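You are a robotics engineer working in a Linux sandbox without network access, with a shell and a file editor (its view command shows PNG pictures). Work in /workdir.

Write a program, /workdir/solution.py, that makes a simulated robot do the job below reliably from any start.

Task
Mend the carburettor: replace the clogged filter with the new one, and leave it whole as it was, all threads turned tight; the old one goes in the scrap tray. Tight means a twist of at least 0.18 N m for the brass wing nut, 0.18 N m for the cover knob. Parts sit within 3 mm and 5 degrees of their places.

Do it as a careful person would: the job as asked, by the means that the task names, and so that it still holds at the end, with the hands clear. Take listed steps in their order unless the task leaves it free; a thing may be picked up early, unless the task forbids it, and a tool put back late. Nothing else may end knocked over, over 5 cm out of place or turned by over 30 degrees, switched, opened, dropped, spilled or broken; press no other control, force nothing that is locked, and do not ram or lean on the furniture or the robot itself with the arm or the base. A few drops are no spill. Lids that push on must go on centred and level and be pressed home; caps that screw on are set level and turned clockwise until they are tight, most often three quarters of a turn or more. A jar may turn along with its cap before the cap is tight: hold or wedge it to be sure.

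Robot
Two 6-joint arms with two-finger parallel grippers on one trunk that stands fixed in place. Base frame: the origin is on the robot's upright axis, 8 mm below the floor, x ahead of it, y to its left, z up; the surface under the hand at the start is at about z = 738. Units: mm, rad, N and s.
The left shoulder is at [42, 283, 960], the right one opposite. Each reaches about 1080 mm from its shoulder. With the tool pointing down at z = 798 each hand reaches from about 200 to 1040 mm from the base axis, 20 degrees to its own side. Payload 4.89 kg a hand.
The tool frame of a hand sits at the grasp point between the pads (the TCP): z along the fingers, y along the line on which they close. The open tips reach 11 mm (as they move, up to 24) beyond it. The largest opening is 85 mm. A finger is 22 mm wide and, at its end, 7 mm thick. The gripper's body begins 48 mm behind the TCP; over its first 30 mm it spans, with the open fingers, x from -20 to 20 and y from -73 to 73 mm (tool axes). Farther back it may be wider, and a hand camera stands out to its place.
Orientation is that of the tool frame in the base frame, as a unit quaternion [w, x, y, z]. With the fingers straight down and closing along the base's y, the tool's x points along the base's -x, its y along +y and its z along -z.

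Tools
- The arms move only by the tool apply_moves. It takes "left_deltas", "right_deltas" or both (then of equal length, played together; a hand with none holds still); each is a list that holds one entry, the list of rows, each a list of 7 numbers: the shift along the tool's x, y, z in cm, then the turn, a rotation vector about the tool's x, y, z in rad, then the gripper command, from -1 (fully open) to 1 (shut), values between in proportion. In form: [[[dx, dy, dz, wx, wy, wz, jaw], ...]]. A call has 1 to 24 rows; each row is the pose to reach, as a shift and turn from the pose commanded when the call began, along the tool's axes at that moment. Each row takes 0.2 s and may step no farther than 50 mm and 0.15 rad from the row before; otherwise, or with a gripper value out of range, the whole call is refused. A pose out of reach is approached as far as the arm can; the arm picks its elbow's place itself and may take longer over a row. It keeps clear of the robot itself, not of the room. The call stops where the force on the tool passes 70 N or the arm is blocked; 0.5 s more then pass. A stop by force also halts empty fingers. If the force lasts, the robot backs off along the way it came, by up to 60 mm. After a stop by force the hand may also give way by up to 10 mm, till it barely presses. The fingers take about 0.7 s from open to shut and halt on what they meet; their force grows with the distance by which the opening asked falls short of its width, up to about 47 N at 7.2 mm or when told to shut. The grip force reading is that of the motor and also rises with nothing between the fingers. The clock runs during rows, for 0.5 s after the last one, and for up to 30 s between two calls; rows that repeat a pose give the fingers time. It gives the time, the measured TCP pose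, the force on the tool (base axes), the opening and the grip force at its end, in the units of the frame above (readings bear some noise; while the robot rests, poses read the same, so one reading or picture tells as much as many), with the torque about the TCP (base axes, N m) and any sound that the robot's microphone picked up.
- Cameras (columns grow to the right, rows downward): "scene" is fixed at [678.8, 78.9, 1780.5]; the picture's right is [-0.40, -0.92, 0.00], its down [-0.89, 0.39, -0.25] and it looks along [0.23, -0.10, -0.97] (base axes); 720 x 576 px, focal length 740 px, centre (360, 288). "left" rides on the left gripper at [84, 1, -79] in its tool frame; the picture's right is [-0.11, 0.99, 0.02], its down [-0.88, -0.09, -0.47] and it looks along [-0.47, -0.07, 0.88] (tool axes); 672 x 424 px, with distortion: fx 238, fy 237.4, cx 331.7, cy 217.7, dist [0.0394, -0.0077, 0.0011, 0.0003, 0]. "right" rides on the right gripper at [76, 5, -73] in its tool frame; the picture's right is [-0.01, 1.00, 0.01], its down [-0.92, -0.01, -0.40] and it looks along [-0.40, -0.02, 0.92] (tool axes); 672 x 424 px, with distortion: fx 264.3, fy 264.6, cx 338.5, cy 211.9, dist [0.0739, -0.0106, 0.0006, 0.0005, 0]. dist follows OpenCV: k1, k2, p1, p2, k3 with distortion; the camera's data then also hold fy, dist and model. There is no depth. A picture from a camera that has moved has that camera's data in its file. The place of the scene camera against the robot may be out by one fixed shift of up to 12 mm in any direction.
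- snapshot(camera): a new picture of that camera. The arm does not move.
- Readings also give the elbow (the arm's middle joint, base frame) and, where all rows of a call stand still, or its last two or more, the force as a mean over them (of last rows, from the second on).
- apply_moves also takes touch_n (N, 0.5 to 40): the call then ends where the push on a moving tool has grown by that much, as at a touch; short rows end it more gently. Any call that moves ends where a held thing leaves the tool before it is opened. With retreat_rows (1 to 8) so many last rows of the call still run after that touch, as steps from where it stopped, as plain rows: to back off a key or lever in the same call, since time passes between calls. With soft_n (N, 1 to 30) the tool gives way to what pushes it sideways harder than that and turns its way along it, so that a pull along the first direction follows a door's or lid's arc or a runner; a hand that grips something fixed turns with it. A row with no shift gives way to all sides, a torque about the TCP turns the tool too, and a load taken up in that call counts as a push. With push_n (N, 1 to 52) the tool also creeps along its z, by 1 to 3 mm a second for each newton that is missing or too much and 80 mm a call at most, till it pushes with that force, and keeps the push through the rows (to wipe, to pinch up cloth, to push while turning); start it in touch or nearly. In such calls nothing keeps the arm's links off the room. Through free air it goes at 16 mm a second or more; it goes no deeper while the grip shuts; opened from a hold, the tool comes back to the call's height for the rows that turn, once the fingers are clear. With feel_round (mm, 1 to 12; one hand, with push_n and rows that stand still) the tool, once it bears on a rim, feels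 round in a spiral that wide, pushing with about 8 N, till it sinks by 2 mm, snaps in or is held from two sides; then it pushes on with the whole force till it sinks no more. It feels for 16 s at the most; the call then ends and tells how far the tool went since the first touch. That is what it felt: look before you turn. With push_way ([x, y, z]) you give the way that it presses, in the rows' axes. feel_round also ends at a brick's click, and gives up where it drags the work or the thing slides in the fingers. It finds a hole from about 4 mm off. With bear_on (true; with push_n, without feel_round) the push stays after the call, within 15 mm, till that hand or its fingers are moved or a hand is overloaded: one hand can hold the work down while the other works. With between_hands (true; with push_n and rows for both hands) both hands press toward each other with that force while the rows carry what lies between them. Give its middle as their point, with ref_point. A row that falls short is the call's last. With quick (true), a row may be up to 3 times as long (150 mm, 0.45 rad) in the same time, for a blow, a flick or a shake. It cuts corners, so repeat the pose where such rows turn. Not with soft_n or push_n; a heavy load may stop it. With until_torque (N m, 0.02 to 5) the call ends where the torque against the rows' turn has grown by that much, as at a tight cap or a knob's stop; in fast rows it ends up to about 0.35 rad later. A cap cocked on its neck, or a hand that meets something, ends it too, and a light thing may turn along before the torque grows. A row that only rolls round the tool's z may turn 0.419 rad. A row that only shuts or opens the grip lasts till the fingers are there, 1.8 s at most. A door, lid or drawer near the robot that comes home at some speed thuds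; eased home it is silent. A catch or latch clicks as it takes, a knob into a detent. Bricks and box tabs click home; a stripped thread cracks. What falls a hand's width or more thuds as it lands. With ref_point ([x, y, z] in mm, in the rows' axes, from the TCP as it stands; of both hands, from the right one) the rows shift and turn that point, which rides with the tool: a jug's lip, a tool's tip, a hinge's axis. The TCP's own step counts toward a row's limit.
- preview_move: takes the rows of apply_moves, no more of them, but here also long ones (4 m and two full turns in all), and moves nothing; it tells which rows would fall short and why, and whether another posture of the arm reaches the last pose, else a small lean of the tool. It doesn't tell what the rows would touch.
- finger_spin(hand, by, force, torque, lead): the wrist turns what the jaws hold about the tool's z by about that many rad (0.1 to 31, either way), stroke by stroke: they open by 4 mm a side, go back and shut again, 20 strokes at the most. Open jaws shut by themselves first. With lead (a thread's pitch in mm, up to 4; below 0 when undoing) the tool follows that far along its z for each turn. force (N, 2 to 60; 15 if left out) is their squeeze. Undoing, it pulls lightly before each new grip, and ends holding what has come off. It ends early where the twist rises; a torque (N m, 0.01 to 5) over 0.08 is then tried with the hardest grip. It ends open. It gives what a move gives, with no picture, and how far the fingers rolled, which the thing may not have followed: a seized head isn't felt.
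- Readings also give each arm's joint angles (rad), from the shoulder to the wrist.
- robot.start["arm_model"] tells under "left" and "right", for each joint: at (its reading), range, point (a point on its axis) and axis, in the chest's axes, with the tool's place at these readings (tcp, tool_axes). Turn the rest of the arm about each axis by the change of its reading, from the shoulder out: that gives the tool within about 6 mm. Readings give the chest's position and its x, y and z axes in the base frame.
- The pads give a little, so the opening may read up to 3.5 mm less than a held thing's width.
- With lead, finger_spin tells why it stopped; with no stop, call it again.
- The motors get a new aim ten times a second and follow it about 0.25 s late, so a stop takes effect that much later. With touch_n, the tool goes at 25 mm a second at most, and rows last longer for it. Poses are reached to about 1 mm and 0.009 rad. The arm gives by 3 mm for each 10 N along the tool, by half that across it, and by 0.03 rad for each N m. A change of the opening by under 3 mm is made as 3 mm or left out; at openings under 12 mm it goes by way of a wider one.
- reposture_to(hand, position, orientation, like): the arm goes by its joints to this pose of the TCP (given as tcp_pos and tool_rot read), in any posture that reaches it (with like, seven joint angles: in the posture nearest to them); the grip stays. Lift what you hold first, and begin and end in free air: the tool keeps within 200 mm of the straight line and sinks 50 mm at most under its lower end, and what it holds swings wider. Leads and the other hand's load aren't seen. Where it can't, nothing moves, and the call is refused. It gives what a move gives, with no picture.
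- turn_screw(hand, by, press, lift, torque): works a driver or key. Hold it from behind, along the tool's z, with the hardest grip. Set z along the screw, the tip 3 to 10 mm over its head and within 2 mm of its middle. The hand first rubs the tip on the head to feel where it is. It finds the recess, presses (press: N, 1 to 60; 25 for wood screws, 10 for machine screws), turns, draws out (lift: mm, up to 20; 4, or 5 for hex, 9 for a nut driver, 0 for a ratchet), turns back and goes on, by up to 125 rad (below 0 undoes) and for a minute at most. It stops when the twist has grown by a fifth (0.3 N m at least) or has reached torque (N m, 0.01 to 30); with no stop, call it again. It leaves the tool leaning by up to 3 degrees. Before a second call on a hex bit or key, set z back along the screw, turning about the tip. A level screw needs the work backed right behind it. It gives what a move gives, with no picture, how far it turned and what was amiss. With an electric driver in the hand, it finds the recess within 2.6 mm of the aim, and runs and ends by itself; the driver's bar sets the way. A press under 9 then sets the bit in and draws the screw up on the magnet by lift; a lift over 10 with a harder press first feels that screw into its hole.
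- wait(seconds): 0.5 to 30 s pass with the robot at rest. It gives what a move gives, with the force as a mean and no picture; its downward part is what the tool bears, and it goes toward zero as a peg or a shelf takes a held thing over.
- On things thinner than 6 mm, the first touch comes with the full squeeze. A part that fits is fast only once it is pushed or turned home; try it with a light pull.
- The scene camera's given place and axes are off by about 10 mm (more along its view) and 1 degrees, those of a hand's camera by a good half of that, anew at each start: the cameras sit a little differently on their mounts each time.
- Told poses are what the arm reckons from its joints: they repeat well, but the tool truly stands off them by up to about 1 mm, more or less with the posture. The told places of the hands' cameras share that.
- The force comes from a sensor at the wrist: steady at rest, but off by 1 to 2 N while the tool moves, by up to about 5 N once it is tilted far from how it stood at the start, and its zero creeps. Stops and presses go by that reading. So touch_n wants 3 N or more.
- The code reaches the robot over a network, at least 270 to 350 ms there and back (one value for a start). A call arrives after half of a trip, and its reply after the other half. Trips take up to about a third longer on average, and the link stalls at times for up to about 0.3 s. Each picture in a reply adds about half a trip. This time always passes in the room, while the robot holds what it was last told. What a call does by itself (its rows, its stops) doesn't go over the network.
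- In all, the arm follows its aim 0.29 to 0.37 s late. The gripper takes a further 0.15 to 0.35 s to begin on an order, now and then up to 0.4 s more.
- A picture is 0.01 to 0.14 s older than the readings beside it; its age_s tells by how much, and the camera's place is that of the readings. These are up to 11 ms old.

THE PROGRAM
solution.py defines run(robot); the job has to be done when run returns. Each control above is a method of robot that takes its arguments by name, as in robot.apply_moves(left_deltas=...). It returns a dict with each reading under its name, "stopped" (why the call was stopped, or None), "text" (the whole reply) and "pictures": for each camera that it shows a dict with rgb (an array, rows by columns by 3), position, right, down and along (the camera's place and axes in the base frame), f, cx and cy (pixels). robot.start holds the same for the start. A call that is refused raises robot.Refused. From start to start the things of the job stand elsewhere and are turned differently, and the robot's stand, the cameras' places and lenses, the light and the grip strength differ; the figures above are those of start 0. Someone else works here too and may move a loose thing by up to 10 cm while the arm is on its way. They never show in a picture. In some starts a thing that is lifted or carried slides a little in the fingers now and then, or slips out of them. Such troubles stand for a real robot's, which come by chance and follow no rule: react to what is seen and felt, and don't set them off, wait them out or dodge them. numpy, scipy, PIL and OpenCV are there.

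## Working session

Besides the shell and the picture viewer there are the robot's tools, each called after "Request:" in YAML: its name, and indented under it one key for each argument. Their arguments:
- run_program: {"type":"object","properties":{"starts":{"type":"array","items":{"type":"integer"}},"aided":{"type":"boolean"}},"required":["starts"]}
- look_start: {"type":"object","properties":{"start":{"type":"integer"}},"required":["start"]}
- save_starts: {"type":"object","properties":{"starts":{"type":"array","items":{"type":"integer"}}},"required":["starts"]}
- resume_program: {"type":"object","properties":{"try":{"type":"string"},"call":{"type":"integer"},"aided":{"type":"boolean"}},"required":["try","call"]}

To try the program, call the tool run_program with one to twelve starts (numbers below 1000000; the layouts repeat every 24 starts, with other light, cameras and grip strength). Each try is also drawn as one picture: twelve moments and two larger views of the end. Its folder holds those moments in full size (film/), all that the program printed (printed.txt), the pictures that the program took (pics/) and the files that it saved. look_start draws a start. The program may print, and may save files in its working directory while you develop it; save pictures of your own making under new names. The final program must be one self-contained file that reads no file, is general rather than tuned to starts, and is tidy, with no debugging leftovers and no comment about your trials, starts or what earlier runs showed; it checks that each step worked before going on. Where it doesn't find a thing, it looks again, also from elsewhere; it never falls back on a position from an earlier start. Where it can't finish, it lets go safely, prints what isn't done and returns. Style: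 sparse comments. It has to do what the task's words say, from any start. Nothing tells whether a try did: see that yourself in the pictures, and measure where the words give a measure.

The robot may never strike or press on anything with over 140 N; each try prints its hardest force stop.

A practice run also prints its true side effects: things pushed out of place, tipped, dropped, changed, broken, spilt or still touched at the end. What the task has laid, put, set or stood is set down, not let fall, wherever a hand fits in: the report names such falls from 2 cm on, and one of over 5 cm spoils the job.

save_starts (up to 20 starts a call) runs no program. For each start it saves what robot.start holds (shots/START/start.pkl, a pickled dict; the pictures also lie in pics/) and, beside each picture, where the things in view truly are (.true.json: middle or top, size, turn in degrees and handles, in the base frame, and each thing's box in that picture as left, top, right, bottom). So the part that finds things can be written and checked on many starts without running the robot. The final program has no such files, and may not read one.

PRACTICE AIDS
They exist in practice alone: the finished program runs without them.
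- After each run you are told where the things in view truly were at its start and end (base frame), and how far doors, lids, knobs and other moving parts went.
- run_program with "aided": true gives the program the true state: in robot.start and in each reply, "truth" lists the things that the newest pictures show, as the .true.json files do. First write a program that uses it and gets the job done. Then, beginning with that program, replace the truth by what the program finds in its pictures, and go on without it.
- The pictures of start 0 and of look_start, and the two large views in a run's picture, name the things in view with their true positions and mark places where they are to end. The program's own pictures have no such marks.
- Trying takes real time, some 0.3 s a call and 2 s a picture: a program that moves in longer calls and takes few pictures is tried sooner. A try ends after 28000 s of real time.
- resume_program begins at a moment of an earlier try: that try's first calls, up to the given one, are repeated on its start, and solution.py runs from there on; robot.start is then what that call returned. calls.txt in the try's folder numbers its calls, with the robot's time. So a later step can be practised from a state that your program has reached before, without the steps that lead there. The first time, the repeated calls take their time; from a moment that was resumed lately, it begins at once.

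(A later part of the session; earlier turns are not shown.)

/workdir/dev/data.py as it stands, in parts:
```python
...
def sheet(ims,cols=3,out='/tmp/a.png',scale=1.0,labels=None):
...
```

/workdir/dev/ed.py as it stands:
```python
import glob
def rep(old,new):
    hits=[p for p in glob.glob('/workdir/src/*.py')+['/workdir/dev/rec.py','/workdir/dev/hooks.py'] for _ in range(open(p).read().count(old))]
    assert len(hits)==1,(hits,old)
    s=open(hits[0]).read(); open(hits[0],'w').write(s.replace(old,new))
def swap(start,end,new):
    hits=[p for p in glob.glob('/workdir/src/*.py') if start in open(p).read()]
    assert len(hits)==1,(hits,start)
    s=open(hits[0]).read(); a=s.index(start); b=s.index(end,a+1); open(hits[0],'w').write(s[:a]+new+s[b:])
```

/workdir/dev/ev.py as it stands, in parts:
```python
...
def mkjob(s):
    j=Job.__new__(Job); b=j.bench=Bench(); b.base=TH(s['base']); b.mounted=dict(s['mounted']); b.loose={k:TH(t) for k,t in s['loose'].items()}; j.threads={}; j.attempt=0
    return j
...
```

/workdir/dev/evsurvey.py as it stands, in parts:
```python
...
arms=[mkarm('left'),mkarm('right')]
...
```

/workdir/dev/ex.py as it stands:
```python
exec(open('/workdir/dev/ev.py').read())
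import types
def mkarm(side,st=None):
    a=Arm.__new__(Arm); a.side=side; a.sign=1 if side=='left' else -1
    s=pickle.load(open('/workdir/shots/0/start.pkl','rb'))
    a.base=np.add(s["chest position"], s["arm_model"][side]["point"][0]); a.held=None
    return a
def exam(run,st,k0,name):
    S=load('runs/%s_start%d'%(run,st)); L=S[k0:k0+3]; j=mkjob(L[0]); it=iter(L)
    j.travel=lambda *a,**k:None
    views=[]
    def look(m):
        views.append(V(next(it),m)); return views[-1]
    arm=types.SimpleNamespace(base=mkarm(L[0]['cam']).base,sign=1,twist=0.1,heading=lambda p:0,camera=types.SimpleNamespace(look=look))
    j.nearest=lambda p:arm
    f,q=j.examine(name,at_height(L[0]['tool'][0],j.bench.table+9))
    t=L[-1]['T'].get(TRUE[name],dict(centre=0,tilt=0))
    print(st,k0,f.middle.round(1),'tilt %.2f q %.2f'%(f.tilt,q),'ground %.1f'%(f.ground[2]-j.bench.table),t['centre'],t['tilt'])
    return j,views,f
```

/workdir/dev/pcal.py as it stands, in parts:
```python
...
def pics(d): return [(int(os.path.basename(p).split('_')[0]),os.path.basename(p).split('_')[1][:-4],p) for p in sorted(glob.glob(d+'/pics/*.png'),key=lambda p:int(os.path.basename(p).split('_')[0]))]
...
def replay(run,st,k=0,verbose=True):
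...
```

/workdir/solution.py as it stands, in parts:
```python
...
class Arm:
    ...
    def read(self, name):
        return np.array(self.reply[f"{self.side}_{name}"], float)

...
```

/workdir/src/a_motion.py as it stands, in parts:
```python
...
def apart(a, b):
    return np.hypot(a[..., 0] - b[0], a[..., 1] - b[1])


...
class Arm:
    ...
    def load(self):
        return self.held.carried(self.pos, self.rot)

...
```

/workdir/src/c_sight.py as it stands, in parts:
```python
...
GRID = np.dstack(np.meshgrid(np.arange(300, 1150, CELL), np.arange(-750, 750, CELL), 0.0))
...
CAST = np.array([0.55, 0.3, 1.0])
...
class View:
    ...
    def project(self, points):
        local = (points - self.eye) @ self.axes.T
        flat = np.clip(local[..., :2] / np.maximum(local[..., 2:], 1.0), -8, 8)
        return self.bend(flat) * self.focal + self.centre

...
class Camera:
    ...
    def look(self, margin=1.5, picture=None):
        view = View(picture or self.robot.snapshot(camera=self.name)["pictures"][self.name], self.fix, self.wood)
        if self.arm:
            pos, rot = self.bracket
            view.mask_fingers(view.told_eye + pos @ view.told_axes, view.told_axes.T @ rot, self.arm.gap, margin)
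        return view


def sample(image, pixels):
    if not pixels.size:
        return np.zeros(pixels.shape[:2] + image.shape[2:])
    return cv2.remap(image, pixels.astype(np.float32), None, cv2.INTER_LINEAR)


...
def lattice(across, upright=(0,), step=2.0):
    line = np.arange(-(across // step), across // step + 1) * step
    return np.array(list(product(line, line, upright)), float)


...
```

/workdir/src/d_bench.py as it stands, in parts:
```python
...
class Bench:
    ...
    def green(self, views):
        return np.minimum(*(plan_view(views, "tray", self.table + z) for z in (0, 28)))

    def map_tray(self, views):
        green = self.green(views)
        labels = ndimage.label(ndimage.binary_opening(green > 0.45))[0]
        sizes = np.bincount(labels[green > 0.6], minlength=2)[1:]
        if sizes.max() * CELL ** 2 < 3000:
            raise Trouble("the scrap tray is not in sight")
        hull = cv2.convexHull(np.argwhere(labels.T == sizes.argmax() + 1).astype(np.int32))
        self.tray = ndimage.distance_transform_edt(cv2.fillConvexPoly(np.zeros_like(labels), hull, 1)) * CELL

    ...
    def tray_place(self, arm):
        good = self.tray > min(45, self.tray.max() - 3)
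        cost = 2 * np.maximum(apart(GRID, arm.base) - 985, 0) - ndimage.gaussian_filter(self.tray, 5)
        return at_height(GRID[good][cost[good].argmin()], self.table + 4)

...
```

View /workdir/runs/051_start345/film.png

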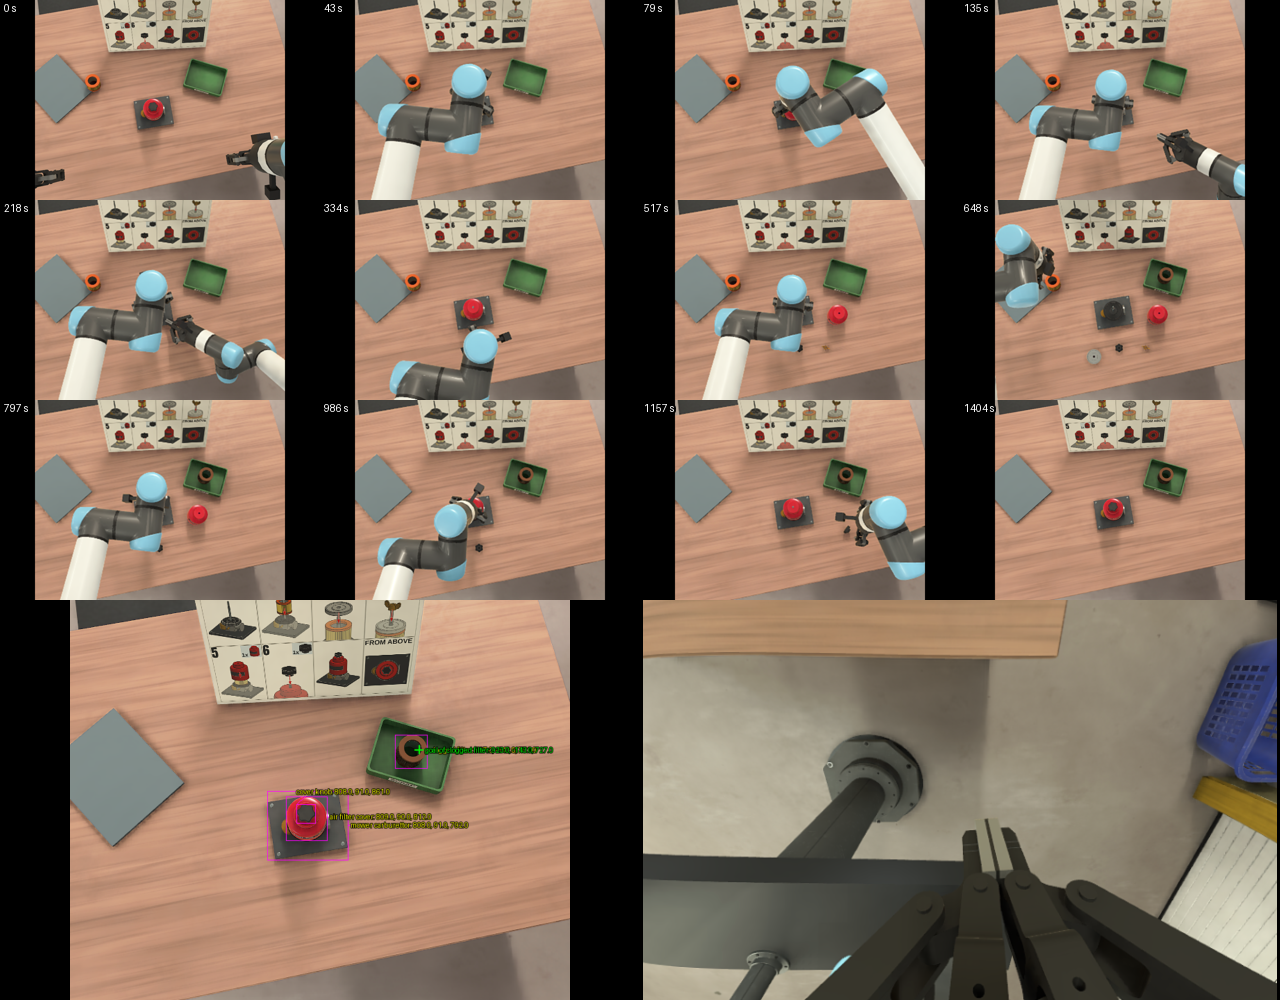

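Request:
run_program:
  starts: [348,349,350,351,352,353,354,355,356,357,358,359]

```text
start 348: the program ran to its end; ended at 1048 s after 543 calls; force stops 0; side effects: none; picture: runs/052_start348/film.png
truly, at the start (base frame, mm): mower carburettor middle [906.0, 167.0, 811.0], turned -5.0 degrees; new filter middle [869.0, 423.0, 770.0], turned -13.0 degrees; air filter cover middle [906.0, 167.0, 832.0], turned -5.0 degrees; cover knob middle [906.0, 167.0, 885.0], turned -5.0 degrees; scrap tray top [1011.0, -56.0, 738.0], turned -89.0 degrees
truly, at the end (base frame, mm): mower carburettor middle [906.0, 168.0, 811.0], turned -4.0 degrees; air filter cover middle [906.0, 168.0, 832.0], turned -5.0 degrees; cover knob middle [906.0, 168.0, 885.0], turned -86.0 degrees; clogged filter middle [997.0, -99.0, 765.0], turned -20.0 degrees; scrap tray top [1011.0, -56.0, 738.0], turned -89.0 degrees
Trouble: the cover slipped out of the fingers
The filter is changed, both threads are tight, and the old filter is in the scrap tray.

start 349: the program ran to its end; ended at 1101 s after 543 calls; force stops 0; side effects: none; picture: runs/052_start349/film.png
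truly, at the start (base frame, mm): mower carburettor middle [823.0, 157.0, 807.0], turned -128.0 degrees; new filter middle [788.0, 380.0, 769.0], turned 123.0 degrees; air filter cover middle [823.0, 157.0, 827.0], turned -128.0 degrees; cover knob middle [823.0, 157.0, 877.0], turned -128.0 degrees; scrap tray top [860.0, -85.0, 740.0], turned -114.0 degrees; scrap tray middle [860.0, -85.0, 750.0], turned -114.0 degrees
truly, at the end (base frame, mm): mower carburettor middle [824.0, 157.0, 807.0], turned -128.0 degrees; air filter cover middle [823.0, 156.0, 827.0], turned -128.0 degrees; cover knob middle [824.0, 157.0, 877.0], turned 39.0 degrees; clogged filter middle [863.0, -86.0, 765.0], turned -143.0 degrees; scrap tray top [860.0, -85.0, 740.0], turned -114.0 degrees
The filter is changed, both threads are tight, and the old filter is in the scrap tray.

start 350: the program ran to its end; ended at 1307 s after 652 calls; force stops 0; side effects: none; picture: runs/052_start350/film.png
truly, at the start (base frame, mm): mower carburettor middle [864.0, 186.0, 797.0], turned -65.0 degrees; new filter middle [908.0, 422.0, 760.0], turned -126.0 degrees; air filter cover middle [864.0, 186.0, 817.0], turned -65.0 degrees; cover knob middle [864.0, 186.0, 867.0], turned -65.0 degrees; scrap tray top [1001.0, -55.0, 729.0], turned -89.0 degrees; air cleaner board middle [952.0, 475.0, 730.0], turned -82.0 degrees
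truly, at the end (base frame, mm): mower carburettor middle [865.0, 186.0, 797.0], turned -65.0 degrees; air filter cover middle [864.0, 186.0, 817.0], turned -65.0 degrees; cover knob middle [865.0, 186.0, 867.0], turned -47.0 degrees; clogged filter middle [984.0, -77.0, 755.0], turned -68.0 degrees; scrap tray top [1001.0, -55.0, 729.0], turned -89.0 degrees
Trouble: the nut slipped out of the fingers
Trouble: the old filter slipped out of the fingers
Trouble: the old filter is not in the scrap tray
Trouble: the scrap tray has moved
The filter is changed, both threads are tight, and the old filter is in the scrap tray.

start 351: the program ran to its end; ended at 974 s after 503 calls; force stops 0; side effects: none; picture: runs/052_start351/film.png
truly, at the start (base frame, mm): mower carburettor middle [756.0, -43.0, 807.0], turned -88.0 degrees; new filter middle [848.0, 254.0, 769.0], turned 45.0 degrees; air filter cover middle [756.0, -43.0, 828.0], turned -88.0 degrees; cover knob middle [756.0, -43.0, 880.0], turned -88.0 degrees; scrap tray top [844.0, -298.0, 737.0], turned -62.0 degrees; scrap tray middle [844.0, -298.0, 747.0], turned -62.0 degrees
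truly, at the end (base frame, mm): mower carburettor middle [756.0, -43.0, 807.0], turned -88.0 degrees; new filter middle [756.0, -42.0, 812.0], turned 23.0 degrees; air filter cover middle [757.0, -43.0, 828.0], turned -89.0 degrees; brass wing nut middle [756.0, -43.0, 855.0], turned -104.0 degrees; cover knob middle [756.0, -43.0, 880.0], turned -65.0 degrees; clogged filter middle [843.0, -300.0, 764.0], turned -107.0 degrees; scrap tray top [844.0, -298.0, 737.0], turned -62.0 degrees
The filter is changed, both threads are tight, and the old filter is in the scrap tray.

start 352: the program ran to its end; ended at 1109 s after 550 calls; force stops 0; side effects: none; picture: runs/052_start352/film.png
truly, at the start (base frame, mm): mower carburettor middle [828.0, 96.0, 794.0], turned -79.0 degrees; new filter middle [954.0, 346.0, 758.0], turned 131.0 degrees; air filter cover middle [828.0, 96.0, 813.0], turned -79.0 degrees; cover knob middle [828.0, 96.0, 863.0], turned -84.0 degrees; scrap tray top [977.0, -141.0, 728.0], turned -74.0 degrees; air cleaner board middle [959.0, 399.0, 728.0], turned -67.0 degrees
truly, at the end (base frame, mm): mower carburettor middle [828.0, 96.0, 794.0], turned -79.0 degrees; air filter cover middle [828.0, 96.0, 813.0], turned -80.0 degrees; cover knob middle [828.0, 96.0, 862.0], turned -157.0 degrees; clogged filter middle [978.0, -139.0, 753.0], turned -95.0 degrees; scrap tray top [977.0, -141.0, 728.0], turned -74.0 degrees
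Trouble: the nut is not where it was
The filter is changed, both threads are tight, and the old filter is in the scrap tray.

start 353: the program ran to its end; ended at 1069 s after 520 calls; force stops 0; side effects: none; picture: runs/052_start353/film.png
truly, at the start (base frame, mm): mower carburettor middle [909.0, 231.0, 791.0], turned -53.0 degrees; new filter middle [790.0, 398.0, 749.0], turned -140.0 degrees; air filter cover middle [909.0, 231.0, 809.0], turned -53.0 degrees; cover knob middle [909.0, 231.0, 855.0], turned -53.0 degrees; scrap tray top [1016.0, -29.0, 729.0], turned -110.0 degrees
truly, at the end (base frame, mm): mower carburettor middle [910.0, 231.0, 791.0], turned -53.0 degrees; air filter cover middle [909.0, 232.0, 809.0], turned -53.0 degrees; cover knob middle [910.0, 231.0, 855.0], turned 39.0 degrees; clogged filter middle [983.0, -49.0, 752.0], turned -67.0 degrees; scrap tray top [1016.0, -29.0, 729.0], turned -110.0 degrees
Trouble: the plate slipped out of the fingers
The filter is changed, both threads are tight, and the old filter is in the scrap tray.

start 354: the program ran to its end; ended at 1151 s after 561 calls; force stops 0; side effects: none; picture: runs/052_start354/film.png
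truly, at the start (base frame, mm): mower carburettor middle [871.0, 108.0, 793.0], turned -70.0 degrees; new filter middle [984.0, 360.0, 758.0], turned 101.0 degrees; air filter cover middle [871.0, 108.0, 813.0], turned -70.0 degrees; cover knob middle [871.0, 108.0, 862.0], turned -150.0 degrees; scrap tray top [1031.0, -114.0, 727.0], turned -136.0 degrees
truly, at the end (base frame, mm): mower carburettor middle [872.0, 108.0, 793.0], turned -70.0 degrees; air filter cover middle [872.0, 109.0, 813.0], turned -71.0 degrees; cover knob middle [872.0, 108.0, 861.0], turned 162.0 degrees; clogged filter middle [999.0, -124.0, 752.0], turned -85.0 degrees; scrap tray top [1031.0, -114.0, 727.0], turned -136.0 degrees
Trouble: the plate slipped out of the fingers
The filter is changed, both threads are tight, and the old filter is in the scrap tray.

start 355: the program ran to its end; ended at 986 s after 495 calls; force stops 0; side effects: none; picture: runs/052_start355/film.png
truly, at the start (base frame, mm): mower carburettor middle [815.0, -95.0, 790.0], turned -72.0 degrees; new filter middle [873.0, 117.0, 755.0], turned 168.0 degrees; air filter cover middle [815.0, -95.0, 810.0], turned -72.0 degrees; cover knob middle [815.0, -95.0, 858.0], turned -72.0 degrees; scrap tray top [859.0, -389.0, 725.0], turned -110.0 degrees; scrap tray middle [859.0, -389.0, 735.0], turned -110.0 degrees
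truly, at the end (base frame, mm): mower carburettor middle [815.0, -95.0, 790.0], turned -72.0 degrees; new filter middle [814.0, -96.0, 795.0], turned 157.0 degrees; air filter cover middle [815.0, -96.0, 810.0], turned -72.0 degrees; brass wing nut middle [815.0, -95.0, 835.0], turned -10.0 degrees; cover knob middle [815.0, -95.0, 858.0], turned 127.0 degrees; clogged filter middle [862.0, -395.0, 749.0], turned -85.0 degrees
The filter is changed, both threads are tight, and the old filter is in the scrap tray.

start 356: the program ran to its end; ended at 979 s after 500 calls; force stops 0; side effects: none; picture: runs/052_start356/film.png
truly, at the start (base frame, mm): mower carburettor middle [861.0, -9.0, 792.0], turned -110.0 degrees; new filter middle [879.0, 200.0, 755.0], turned -42.0 degrees; air filter cover middle [861.0, -9.0, 812.0], turned -110.0 degrees; cover knob middle [861.0, -9.0, 864.0], turned -132.0 degrees; scrap tray top [910.0, -268.0, 725.0], turned -127.0 degrees; air cleaner board middle [941.0, 256.0, 725.0], turned -77.0 degrees
truly, at the end (base frame, mm): mower carburettor middle [861.0, -9.0, 792.0], turned -110.0 degrees; new filter middle [861.0, -9.0, 797.0], turned -56.0 degrees; air filter cover middle [861.0, -9.0, 812.0], turned -111.0 degrees; brass wing nut middle [861.0, -9.0, 838.0], turned 44.0 degrees; cover knob middle [861.0, -9.0, 862.0], turned 28.0 degrees; clogged filter middle [913.0, -271.0, 750.0], turned -128.0 degrees; scrap tray top [910.0, -268.0, 725.0], turned -127.0 degrees
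The filter is changed, both threads are tight, and the old filter is in the scrap tray.

start 357: the program ran to its end; ended at 1055 s after 530 calls; force stops 0; side effects: none; picture: runs/052_start357/film.png
truly, at the start (base frame, mm): mower carburettor middle [865.0, 68.0, 806.0], turned -111.0 degrees; new filter middle [842.0, 363.0, 766.0], turned 164.0 degrees; air filter cover middle [865.0, 68.0, 826.0], turned -111.0 degrees; cover knob middle [865.0, 68.0, 876.0], turned -111.0 degrees; scrap tray top [893.0, -168.0, 738.0], turned -105.0 degrees
truly, at the end (base frame, mm): mower carburettor middle [864.0, 69.0, 806.0], turned -111.0 degrees; air filter cover middle [864.0, 69.0, 826.0], turned -112.0 degrees; cover knob middle [864.0, 69.0, 876.0], turned -19.0 degrees; clogged filter middle [894.0, -162.0, 763.0], turned -125.0 degrees; scrap tray top [893.0, -168.0, 738.0], turned -105.0 degrees
The filter is changed, both threads are tight, and the old filter is in the scrap tray.

start 358: the program ran to its end; ended at 1084 s after 534 calls; force stops 0; side effects: none; picture: runs/052_start358/film.png
truly, at the start (base frame, mm): mower carburettor middle [882.0, 230.0, 799.0], turned -105.0 degrees; new filter middle [945.0, 466.0, 765.0], turned 163.0 degrees; air filter cover middle [882.0, 230.0, 818.0], turned -105.0 degrees; cover knob middle [882.0, 230.0, 866.0], turned 172.0 degrees; scrap tray top [1012.0, 13.0, 736.0], turned -94.0 degrees; air cleaner board middle [918.0, 573.0, 737.0], turned -69.0 degrees
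truly, at the end (base frame, mm): mower carburettor middle [885.0, 229.0, 799.0], turned -107.0 degrees; air filter cover middle [885.0, 229.0, 818.0], turned -106.0 degrees; cover knob middle [885.0, 229.0, 865.0], turned 58.0 degrees; clogged filter middle [993.0, -34.0, 760.0], turned -109.0 degrees; scrap tray top [1012.0, 13.0, 736.0], turned -94.0 degrees
The filter is changed, both threads are tight, and the old filter is in the scrap tray.

start 359: the program ran to its end; ended at 1116 s after 524 calls; force stops 0; side effects: none; picture: runs/052_start359/film.png
truly, at the start (base frame, mm): mower carburettor middle [870.0, 160.0, 787.0], turned -50.0 degrees; new filter middle [973.0, 351.0, 753.0], turned 128.0 degrees; air filter cover middle [870.0, 160.0, 805.0], turned -50.0 degrees; cover knob middle [870.0, 160.0, 853.0], turned 23.0 degrees; scrap tray top [1012.0, -96.0, 725.0], turned -83.0 degrees
truly, at the end (base frame, mm): mower carburettor middle [874.0, 162.0, 787.0], turned -53.0 degrees; air filter cover middle [874.0, 162.0, 805.0], turned -53.0 degrees; cover knob middle [874.0, 162.0, 851.0], turned 130.0 degrees; clogged filter middle [992.0, -105.0, 748.0], turned -68.0 degrees; scrap tray top [1012.0, -96.0, 725.0], turned -83.0 degrees
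Trouble: the nut is not where it was
The filter is changed, both threads are tight, and the old filter is in the scrap tray.
```

Request:
save_starts:
  starts: [350]

```text
shots/350: start.pkl, pics/000_scene.true.json, pics/000_right.true.json, pics/000_left.true.json
```

```bash
cd /workdir && cmp solution.py /tmp/sol_v050.py && python - <<'E'
exec(open('/workdir/dev/pcal.py').read())
P=[x for x in pics('/workdir/runs/052_start350') if x[0]]
print(' '.join('%d%s'%(k,c[0]) for k,(n,c,p) in enumerate(P)))
E
```

```text
0l 1r 2s 3l 4l 5l 6l 7l 8l 9l 10r 11r 12r 13r 14r 15r 16r 17l 18r 19s 20l 21l 22l 23l 24l 25l 26l 27l 28l 29l 30l 31l 32l 33l 34l 35l 36l 37l 38l 39l 40l 41l 42l 43l 44l 45l 46r 47s 48r 49r 50r 51r 52r 53l 54r 55s 56r 57r 58r 59r 60r 61r 62r 63r 64l 65r 66s 67r 68r 69r 70r 71l 72l 73l 74l 75r 76s 77r 78r 79r 80r 81r 82l 83l 84l 85l 86l 87l 88l 89l 90l 91l 92l 93l 94l 95l 96l 97l 98l 99l 100l 101l 102l 103l 104l 105l 106l 107l 108l 109l 110l 111l 112l 113l 114l 115l 116l 117l 118l 119l 120l 121l 122l 123l 124l 125l 126l
```

View /workdir/runs/052_start350/film.png

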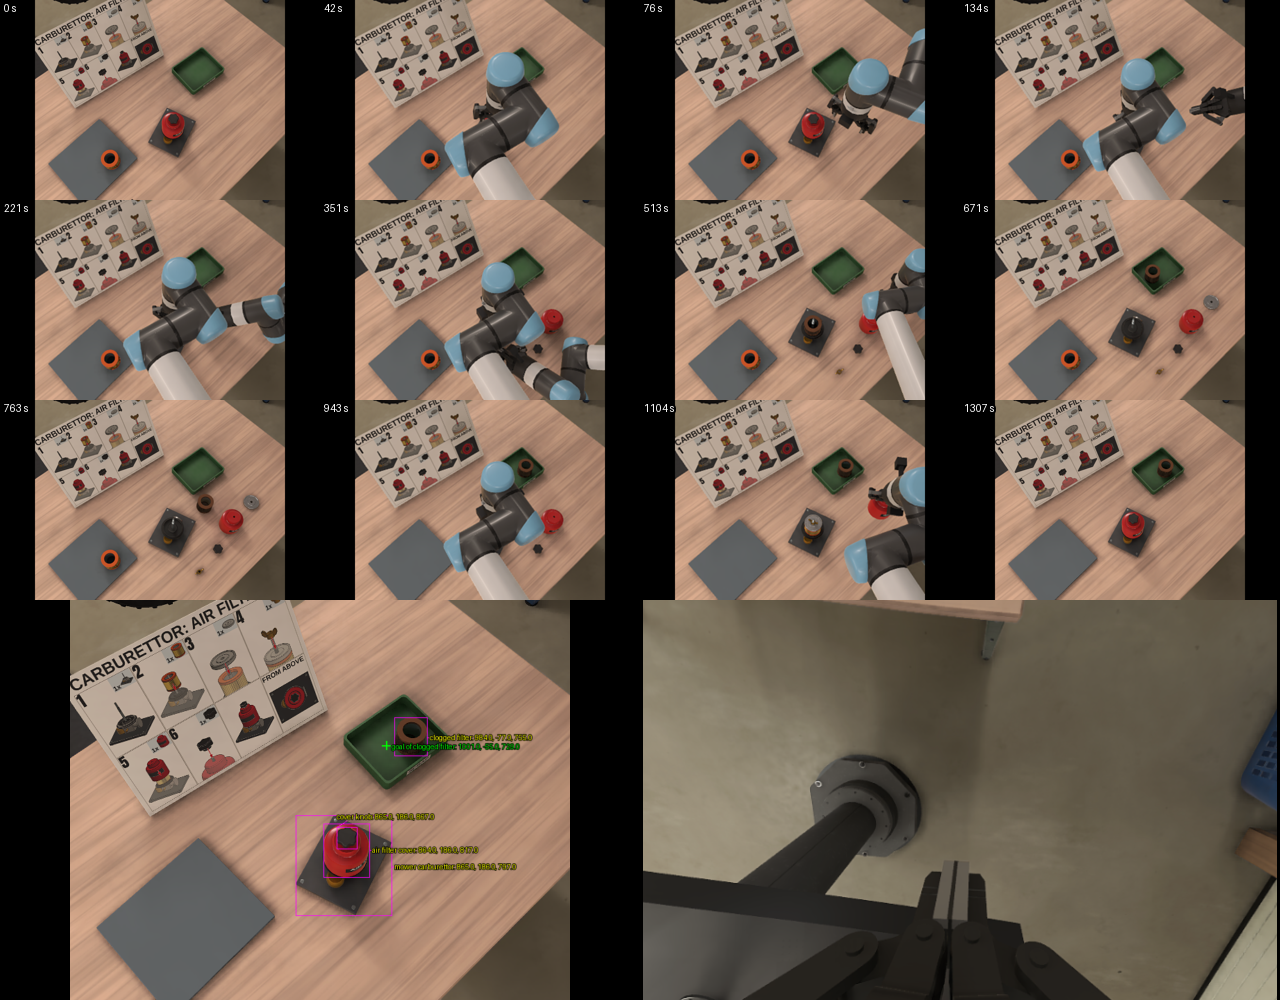

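```bash
cd /workdir && cat > /tmp/t6.py <<'E'
exec(open('/workdir/dev/pcal.py').read())
j=replay('052',350,0,False); b=j.bench; r=j.robot; ims=[]
def crop(a): 
    i,k=np.unravel_index(apart(GRID,[1001,-55]).argmin(),GRID.shape[:2]); return cv2.resize((np.clip(a,0,1)*255).astype('u1')[i-40:i+40,k-35:k+35],None,fx=2,fy=2,interpolation=0)
for k in (45,53,64,74):
    r.k=k; views=[j.arms[0].camera.look(6),j.arms[1].camera.look(6),j.overhead.look()]
    b.map_tray(views); m=b.tray>0
    print(k,GRID[m].mean(0),m.sum()*9,b.tray.max(),b.tray_place(j.arms[1]))
    ims+=[crop(b.green([v])) for v in views]+[crop(b.green(views)),crop(m*1.0)]
    for v in views:
        p=v.project(np.array([1001,-55,729.])+lattice(30,step=6)[None]); print('   ',np.percentile(sample(v.shades,p)[0]-CAST*v.wood,[10,50,90],axis=0).T.round(2).tolist())
sheet(ims,5)
E
python /tmp/t6.py; cat dev/evsurvey.py
```

```text
350 ok [863.6 185.9 725. ] 0.979
45 [1001.8   -57.46    0.  ] 22320 69.0 [984.   -78.   728.96]
    [[-0.34, -0.33, -0.31], [0.23, 0.24, 0.26], [-0.69, -0.67, -0.64]]
    [[-0.37, -0.36, -0.33], [0.27, 0.29, 0.3], [-0.58, -0.55, -0.53]]
    [[-0.42, -0.4, -0.37], [0.32, 0.35, 0.37], [-0.83, -0.71, -0.67]]
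53 [1014.52  -37.59    0.  ] 15246 54.0 [996.   -21.   728.96]
    [[-0.3, 0.11, 0.2], [0.19, 0.22, 0.26], [-1.62, -1.26, -0.62]]
    [[-0.3, 0.12, 0.31], [0.16, 0.25, 0.34], [-2.65, -2.07, -0.79]]
    [[-0.38, -0.35, 0.31], [0.29, 0.32, 0.35], [-1.64, -0.93, -0.74]]
64 [997.14 -97.17   0.  ] 12717 51.7880295048962 [990.   -99.   728.96]
    [[-0.33, 0.12, 0.17], [0.2, 0.24, 0.28], [-1.74, -1.51, -0.81]]
    [[-0.37, -0.34, 0.08], [0.22, 0.29, 0.34], [-2.45, -0.88, -0.77]]
    [[-0.47, 0.01, 0.33], [0.24, 0.32, 0.48], [-2.01, -1.37, -0.59]]
74 [1002.44  -58.01    0.  ] 22158 69.0 [984.   -78.   728.96]
    [[-0.34, -0.33, -0.31], [0.23, 0.24, 0.26], [-0.6, -0.58, -0.56]]
    [[-0.37, -0.36, -0.33], [0.27, 0.29, 0.3], [-0.62, -0.57, -0.55]]
    [[-0.42, -0.4, -0.37], [0.32, 0.35, 0.37], [-0.83, -0.71, -0.67]]
exec(open('/workdir/dev/ex.py').read())
import json
arms=[mkarm('left'),mkarm('right')]
def check(tag,views,T):
    j=Job.__new__(Job); j.arms=arms; b=j.bench=Bench(); c=T['mower carburettor']; b.base=Thing('base',at_height(c['centre'],c['foot_top_z'][0]))
    covers=[p for _,p in sightings(views,"cover",38,AHEAD[2]+np.arange(70,140,10)) if apart(p,j.nearest(p).base)<980]
    F=[p for p in j.glimpses(views,'new filter') if apart(p,b.base.pos)>90]
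    try: b.map_tray(views); tr=apart(GRID[b.tray>0].mean(0),T['scrap tray/top']['top']); ar=(b.tray>0).sum()*9/np.prod(T['scrap tray/top']['size'])
    except Trouble: tr=ar=999
    e=[apart(covers[0],c['centre']) if covers else 999, apart(F[0],T['new filter']['centre']) if F else 999,tr,ar]
    if max(e[:3])>32 or not 0.6<ar<1.3: print(tag,np.array(e))
    return e
R=[]
if sys.argv[1]=='runs':
  for d in [x[:-10] for x in sorted(glob.glob('runs/0[23][0-9]_*/shots.pkl'))]:
    if int(d[5:8])<27: continue
    S=load(d); L=[s for s in S if 'get_bearings' in s['tag'] and 'survey' in s['tag']][-3:]
    if L and L[-1]['T']: R.append(check(d,[V(s,6) for s in L],L[-1]['T']))
else:
  for d in sorted(glob.glob('shots/5*')):
    st=pickle.load(open(d+'/start.pkl','rb')); H=('left','right','scene')
    T={t['name']+('/top' if 'top' in t else ''):t for h in H for t in json.load(open(d+'/pics/000_%s.true.json'%h))['things']}
    if 'new filter' in T: R.append(check(d,[startview(st['pictures'][h],st,h) for h in H],T))
print(len(R),np.percentile(R,[0,50,95,100],axis=0))
```

View /tmp/a.png

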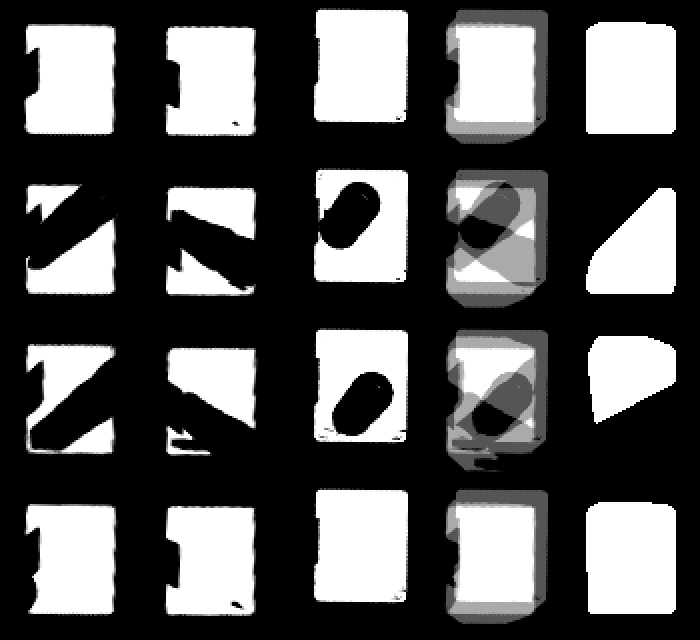

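```bash
cd /workdir && cat > /tmp/t7.py <<'E'
exec(open('/workdir/dev/ex.py').read())
def old(self, views):
    green = self.green(views)
    labels = ndimage.label(ndimage.binary_opening(green > 0.45))[0]
    sizes = np.bincount(labels[green > 0.6], minlength=2)[1:]
    hull = cv2.convexHull(np.argwhere(labels.T == sizes.argmax() + 1).astype(np.int32))
    return cv2.fillConvexPoly(np.zeros_like(labels), hull, 1)>0
R=[]
for d in [x[:-10] for x in sorted(glob.glob('runs/0[234][0-9]_*/shots.pkl'))][int(sys.argv[1])::2]:
    if int(d[5:8])<27: continue
    S=pickle.load(open(d+'/shots.pkl','rb'))
    K=[k for k,s in enumerate(S) if s['cam']=='scene' and s['tag'].startswith('scrap') and 'survey' in s['tag'] and 'scrap tray/top' in s['T']]
    for k in K[:4]:
        L=S[k-2:k+1]
        for s in L: s['pic']['rgb']=cv2.imdecode(s['pic']['png'],1)
        views=[V(s,6) for s in L]; b=mkjob(L[-1]).bench; T=L[-1]['T']['scrap tray/top']
        b.map_tray(views); e=[]
        for m in (old(b,views),b.tray>0): e+=[apart(GRID[m].mean(0),T['top']),m.sum()*9/np.prod(T['size'])]
        R.append(e)
        if abs(e[1]-e[3])>0.02: print(d,k,np.array(e))
print(len(R)); print(np.percentile(R,[0,5,50,95,100],axis=0))
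E
python - <<'E'
exec(open('dev/ed.py').read())
rep('''        labels = ndimage.label(ndimage.binary_opening(green > 0.45))[0]
''','''        labels = ndimage.label(green > 0.25)[0] * ndimage.binary_opening(green > 0.45)
''')
E
python /tmp/t6.py | grep -v '^  '; (python /tmp/t7.py 0 > /tmp/o0.txt &  python /tmp/t7.py 1 > /tmp/o1.txt; wait); cat /tmp/o0.txt /tmp/o1.txt
```

```text
350 ok [863.6 185.9 725. ] 0.979
45 [1001.8   -57.46    0.  ] 22320 69.0 [984.   -78.   728.96]
53 [1002.04  -57.41    0.  ] 22113 69.0 [987.   -87.   728.96]
64 [1001.54  -65.43    0.  ] 21528 66.0 [987.   -87.   728.96]
74 [1002.44  -58.01    0.  ] 22158 69.0 [984.   -78.   728.96]
runs/034_start238 85 [31.1   0.74  3.17  1.17]
68
[[ 0.58  0.74  0.58  1.07]
 [ 0.86  1.09  0.86  1.1 ]
 [ 3.76  1.19  3.69  1.19]
 [ 8.38  1.29  8.31  1.29]
 [31.1   1.38 11.76  1.38]]
runs/029_start97 77 [15.29  0.93  4.47  1.11]
67
[[ 0.23  0.93  0.23  0.99]
 [ 1.07  1.11  1.07  1.11]
 [ 3.32  1.19  3.32  1.19]
 [10.81  1.29 10.26  1.29]
 [15.29  1.39 11.32  1.39]]
```

```bash
cd /workdir && cat src/*.py > solution.py && python -m py_compile solution.py && cp solution.py /tmp/sol_v053.py && diff /tmp/sol_v050.py solution.py; awk 'length>120' solution.py
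```

```text
724c724
<         labels = ndimage.label(ndimage.binary_opening(green > 0.45))[0]
---
>         labels = ndimage.label(green > 0.25)[0] * ndimage.binary_opening(green > 0.45)
```

Request:
run_program:
  starts: [360,362,364,366,368,370,372,374,377,379,381,382]

```text
start 360: the program ran to its end; ended at 985 s after 506 calls; force stops 0; side effects: none; picture: runs/054_start360/film.png
truly, at the start (base frame, mm): mower carburettor middle [858.0, 23.0, 811.0], turned -107.0 degrees; new filter middle [864.0, 320.0, 773.0], turned -8.0 degrees; air filter cover middle [858.0, 23.0, 832.0], turned -107.0 degrees; cover knob middle [858.0, 23.0, 883.0], turned -107.0 degrees; scrap tray top [1010.0, -253.0, 742.0], turned -66.0 degrees
truly, at the end (base frame, mm): mower carburettor middle [858.0, 23.0, 811.0], turned -107.0 degrees; air filter cover middle [858.0, 22.0, 832.0], turned -107.0 degrees; cover knob middle [858.0, 23.0, 883.0], turned 170.0 degrees; clogged filter middle [1010.0, -253.0, 768.0], turned -125.0 degrees; scrap tray top [1010.0, -253.0, 742.0], turned -66.0 degrees
The filter is changed, both threads are tight, and the old filter is in the scrap tray.

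start 362: the program ran to its end; ended at 976 s after 480 calls; force stops 0; side effects: none; picture: runs/054_start362/film.png
truly, at the start (base frame, mm): mower carburettor middle [864.0, 39.0, 795.0], turned -62.0 degrees; new filter middle [767.0, 289.0, 751.0], turned 83.0 degrees; air filter cover middle [864.0, 39.0, 814.0], turned -62.0 degrees; cover knob middle [864.0, 39.0, 862.0], turned -62.0 degrees; scrap tray top [914.0, -271.0, 731.0], turned -91.0 degrees
truly, at the end (base frame, mm): mower carburettor middle [869.0, 40.0, 795.0], turned -64.0 degrees; air filter cover middle [868.0, 39.0, 814.0], turned -64.0 degrees; cover knob middle [869.0, 40.0, 862.0], turned 65.0 degrees; clogged filter middle [914.0, -271.0, 755.0], turned -82.0 degrees; scrap tray top [914.0, -271.0, 731.0], turned -91.0 degrees
The filter is changed, both threads are tight, and the old filter is in the scrap tray.

start 364: the program ran to its end; ended at 954 s after 477 calls; force stops 0; side effects: none; picture: runs/054_start364/film.png
truly, at the start (base frame, mm): mower carburettor middle [827.0, 28.0, 802.0], turned -108.0 degrees; new filter middle [885.0, 352.0, 769.0], turned 107.0 degrees; air filter cover middle [827.0, 28.0, 821.0], turned -108.0 degrees; cover knob middle [827.0, 28.0, 867.0], turned -108.0 degrees; scrap tray top [904.0, -209.0, 740.0], turned -103.0 degrees; air cleaner board middle [917.0, 363.0, 741.0], turned -49.0 degrees
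truly, at the end (base frame, mm): mower carburettor middle [827.0, 29.0, 802.0], turned -108.0 degrees; air filter cover middle [827.0, 28.0, 821.0], turned -109.0 degrees; cover knob middle [827.0, 29.0, 867.0], turned -86.0 degrees; clogged filter middle [908.0, -213.0, 764.0], turned -125.0 degrees; scrap tray top [904.0, -209.0, 740.0], turned -103.0 degrees
The filter is changed, both threads are tight, and the old filter is in the scrap tray.

start 366: the program ran to its end; ended at 1040 s after 515 calls; force stops 0; side effects: none; picture: runs/054_start366/film.png
truly, at the start (base frame, mm): mower carburettor middle [830.0, 99.0, 789.0], turned -37.0 degrees; new filter middle [969.0, 361.0, 755.0], turned 139.0 degrees; air filter cover middle [830.0, 99.0, 807.0], turned -37.0 degrees; cover knob middle [830.0, 99.0, 853.0], turned -37.0 degrees; scrap tray top [965.0, -89.0, 727.0], turned -57.0 degrees
truly, at the end (base frame, mm): mower carburettor middle [832.0, 100.0, 789.0], turned -39.0 degrees; air filter cover middle [831.0, 100.0, 807.0], turned -39.0 degrees; cover knob middle [832.0, 100.0, 853.0], turned 92.0 degrees; clogged filter middle [963.0, -86.0, 750.0], turned -31.0 degrees; scrap tray top [965.0, -89.0, 727.0], turned -57.0 degrees
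The filter is changed, both threads are tight, and the old filter is in the scrap tray.

start 368: the program ran to its end; ended at 1024 s after 530 calls; force stops 0; side effects: none; picture: runs/054_start368/film.png
truly, at the start (base frame, mm): mower carburettor middle [805.0, 77.0, 813.0], turned -77.0 degrees; new filter middle [895.0, 278.0, 774.0], turned -35.0 degrees; air filter cover middle [805.0, 77.0, 833.0], turned -77.0 degrees; cover knob middle [805.0, 77.0, 886.0], turned 63.0 degrees; scrap tray top [922.0, -118.0, 743.0], turned -66.0 degrees
truly, at the end (base frame, mm): mower carburettor middle [806.0, 77.0, 813.0], turned -77.0 degrees; air filter cover middle [806.0, 77.0, 833.0], turned -78.0 degrees; cover knob middle [806.0, 77.0, 884.0], turned 179.0 degrees; clogged filter middle [920.0, -115.0, 769.0], turned -91.0 degrees; scrap tray top [922.0, -118.0, 743.0], turned -66.0 degrees
The filter is changed, both threads are tight, and the old filter is in the scrap tray.

start 370: the program ran to its end; ended at 1117 s after 542 calls; force stops 0; side effects: none; picture: runs/054_start370/film.png
truly, at the start (base frame, mm): mower carburettor middle [918.0, 169.0, 805.0], turned -118.0 degrees; new filter middle [799.0, 419.0, 770.0], turned -84.0 degrees; air filter cover middle [918.0, 169.0, 824.0], turned -118.0 degrees; cover knob middle [918.0, 169.0, 873.0], turned 86.0 degrees; scrap tray top [974.0, -120.0, 741.0], turned -76.0 degrees; air cleaner board middle [890.0, 434.0, 741.0], turned -90.0 degrees
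truly, at the end (base frame, mm): mower carburettor middle [919.0, 170.0, 805.0], turned -118.0 degrees; air filter cover middle [919.0, 170.0, 824.0], turned -116.0 degrees; cover knob middle [919.0, 170.0, 871.0], turned -55.0 degrees; clogged filter middle [979.0, -119.0, 765.0], turned -135.0 degrees; scrap tray top [974.0, -120.0, 741.0], turned -76.0 degrees
Trouble: the knob is not where it was
The filter is changed, both threads are tight, and the old filter is in the scrap tray.

start 372: the program ran to its end; ended at 1032 s after 508 calls; force stops 0; side effects: none; picture: runs/054_start372/film.png
truly, at the start (base frame, mm): mower carburettor middle [906.0, 167.0, 811.0], turned -5.0 degrees; new filter middle [869.0, 422.0, 770.0], turned -13.0 degrees; air filter cover middle [906.0, 167.0, 832.0], turned -5.0 degrees; cover knob middle [906.0, 167.0, 885.0], turned -5.0 degrees; scrap tray top [1011.0, -56.0, 738.0], turned -89.0 degrees
truly, at the end (base frame, mm): mower carburettor middle [906.0, 167.0, 811.0], turned -5.0 degrees; air filter cover middle [907.0, 166.0, 832.0], turned -5.0 degrees; cover knob middle [906.0, 167.0, 885.0], turned -91.0 degrees; clogged filter middle [998.0, -99.0, 765.0], turned -21.0 degrees; scrap tray top [1011.0, -56.0, 738.0], turned -89.0 degrees
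The filter is changed, both threads are tight, and the old filter is in the scrap tray.

start 374: the program ran to its end; ended at 1074 s after 544 calls; force stops 0; side effects: none; picture: runs/054_start374/film.png
truly, at the start (base frame, mm): mower carburettor middle [864.0, 186.0, 797.0], turned -65.0 degrees; new filter middle [908.0, 422.0, 760.0], turned -126.0 degrees; air filter cover middle [864.0, 186.0, 817.0], turned -65.0 degrees; cover knob middle [864.0, 186.0, 867.0], turned -65.0 degrees; scrap tray top [1001.0, -55.0, 729.0], turned -89.0 degrees
truly, at the end (base frame, mm): mower carburettor middle [864.0, 186.0, 797.0], turned -65.0 degrees; air filter cover middle [864.0, 186.0, 817.0], turned -65.0 degrees; cover knob middle [864.0, 186.0, 867.0], turned -32.0 degrees; clogged filter middle [989.0, -87.0, 755.0], turned -70.0 degrees; scrap tray top [1001.0, -55.0, 729.0], turned -89.0 degrees
Trouble: the old filter slipped out of the fingers
The filter is changed, both threads are tight, and the old filter is in the scrap tray.

start 377: the program ran to its end; ended at 1081 s after 527 calls; force stops 0; side effects: none; picture: runs/054_start377/film.png
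truly, at the start (base frame, mm): mower carburettor middle [909.0, 231.0, 791.0], turned -53.0 degrees; new filter middle [790.0, 398.0, 749.0], turned -140.0 degrees; air filter cover middle [909.0, 231.0, 809.0], turned -53.0 degrees; cover knob middle [909.0, 231.0, 855.0], turned -53.0 degrees; scrap tray top [1016.0, -29.0, 729.0], turned -110.0 degrees
truly, at the end (base frame, mm): mower carburettor middle [911.0, 231.0, 791.0], turned -54.0 degrees; air filter cover middle [911.0, 231.0, 809.0], turned -53.0 degrees; cover knob middle [911.0, 231.0, 855.0], turned 44.0 degrees; clogged filter middle [985.0, -50.0, 752.0], turned -68.0 degrees; scrap tray top [1016.0, -30.0, 729.0], turned -110.0 degrees
Trouble: the plate slipped out of the fingers
The filter is changed, both threads are tight, and the old filter is in the scrap tray.

start 379: the program ran to its end; ended at 1020 s after 516 calls; force stops 0; side effects: none; picture: runs/054_start379/film.png
truly, at the start (base frame, mm): mower carburettor middle [815.0, -95.0, 790.0], turned -72.0 degrees; new filter middle [873.0, 117.0, 755.0], turned 168.0 degrees; air filter cover middle [815.0, -95.0, 810.0], turned -72.0 degrees; cover knob middle [815.0, -95.0, 858.0], turned -72.0 degrees; scrap tray top [859.0, -389.0, 725.0], turned -110.0 degrees; scrap tray middle [859.0, -389.0, 735.0], turned -110.0 degrees
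truly, at the end (base frame, mm): mower carburettor middle [814.0, -96.0, 790.0], turned -73.0 degrees; new filter middle [814.0, -96.0, 795.0], turned 159.0 degrees; air filter cover middle [814.0, -96.0, 810.0], turned -73.0 degrees; brass wing nut middle [814.0, -96.0, 835.0], turned 170.0 degrees; cover knob middle [814.0, -96.0, 858.0], turned 121.0 degrees; clogged filter middle [861.0, -390.0, 749.0], turned -94.0 degrees; scrap tray top [859.0, -389.0, 725.0], turned -110.0 degrees
The filter is changed, both threads are tight, and the old filter is in the scrap tray.

start 381: the program ran to its end; ended at 1071 s after 566 calls; force stops 0; side effects: none; picture: runs/054_start381/film.png
truly, at the start (base frame, mm): mower carburettor middle [865.0, 68.0, 806.0], turned -111.0 degrees; new filter middle [831.0, 355.0, 764.0], turned 164.0 degrees; air filter cover middle [865.0, 68.0, 826.0], turned -111.0 degrees; cover knob middle [865.0, 68.0, 876.0], turned -111.0 degrees; scrap tray top [893.0, -168.0, 738.0], turned -105.0 degrees; scrap tray middle [893.0, -168.0, 749.0], turned -105.0 degrees
truly, at the end (base frame, mm): mower carburettor middle [860.0, 76.0, 806.0], turned -107.0 degrees; air filter cover middle [859.0, 77.0, 826.0], turned -109.0 degrees; cover knob middle [860.0, 76.0, 876.0], turned -27.0 degrees; clogged filter middle [893.0, -162.0, 763.0], turned -121.0 degrees; scrap tray top [893.0, -168.0, 738.0], turned -105.0 degrees
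The filter is changed, both threads are tight, and the old filter is in the scrap tray.

start 382: the program ran to its end; ended at 1098 s after 546 calls; force stops 0; side effects: none; picture: runs/054_start382/film.png
truly, at the start (base frame, mm): mower carburettor middle [882.0, 230.0, 799.0], turned -105.0 degrees; new filter middle [945.0, 466.0, 765.0], turned 163.0 degrees; air filter cover middle [882.0, 230.0, 818.0], turned -105.0 degrees; cover knob middle [882.0, 230.0, 866.0], turned 172.0 degrees; scrap tray top [1012.0, 13.0, 736.0], turned -94.0 degrees
truly, at the end (base frame, mm): mower carburettor middle [882.0, 230.0, 799.0], turned -105.0 degrees; air filter cover middle [882.0, 230.0, 818.0], turned -105.0 degrees; cover knob middle [882.0, 230.0, 865.0], turned 72.0 degrees; clogged filter middle [994.0, -22.0, 760.0], turned -117.0 degrees; scrap tray top [1012.0, 13.0, 736.0], turned -94.0 degrees
Trouble: the nut slipped out of the fingers
The filter is changed, both threads are tight, and the old filter is in the scrap tray.
```

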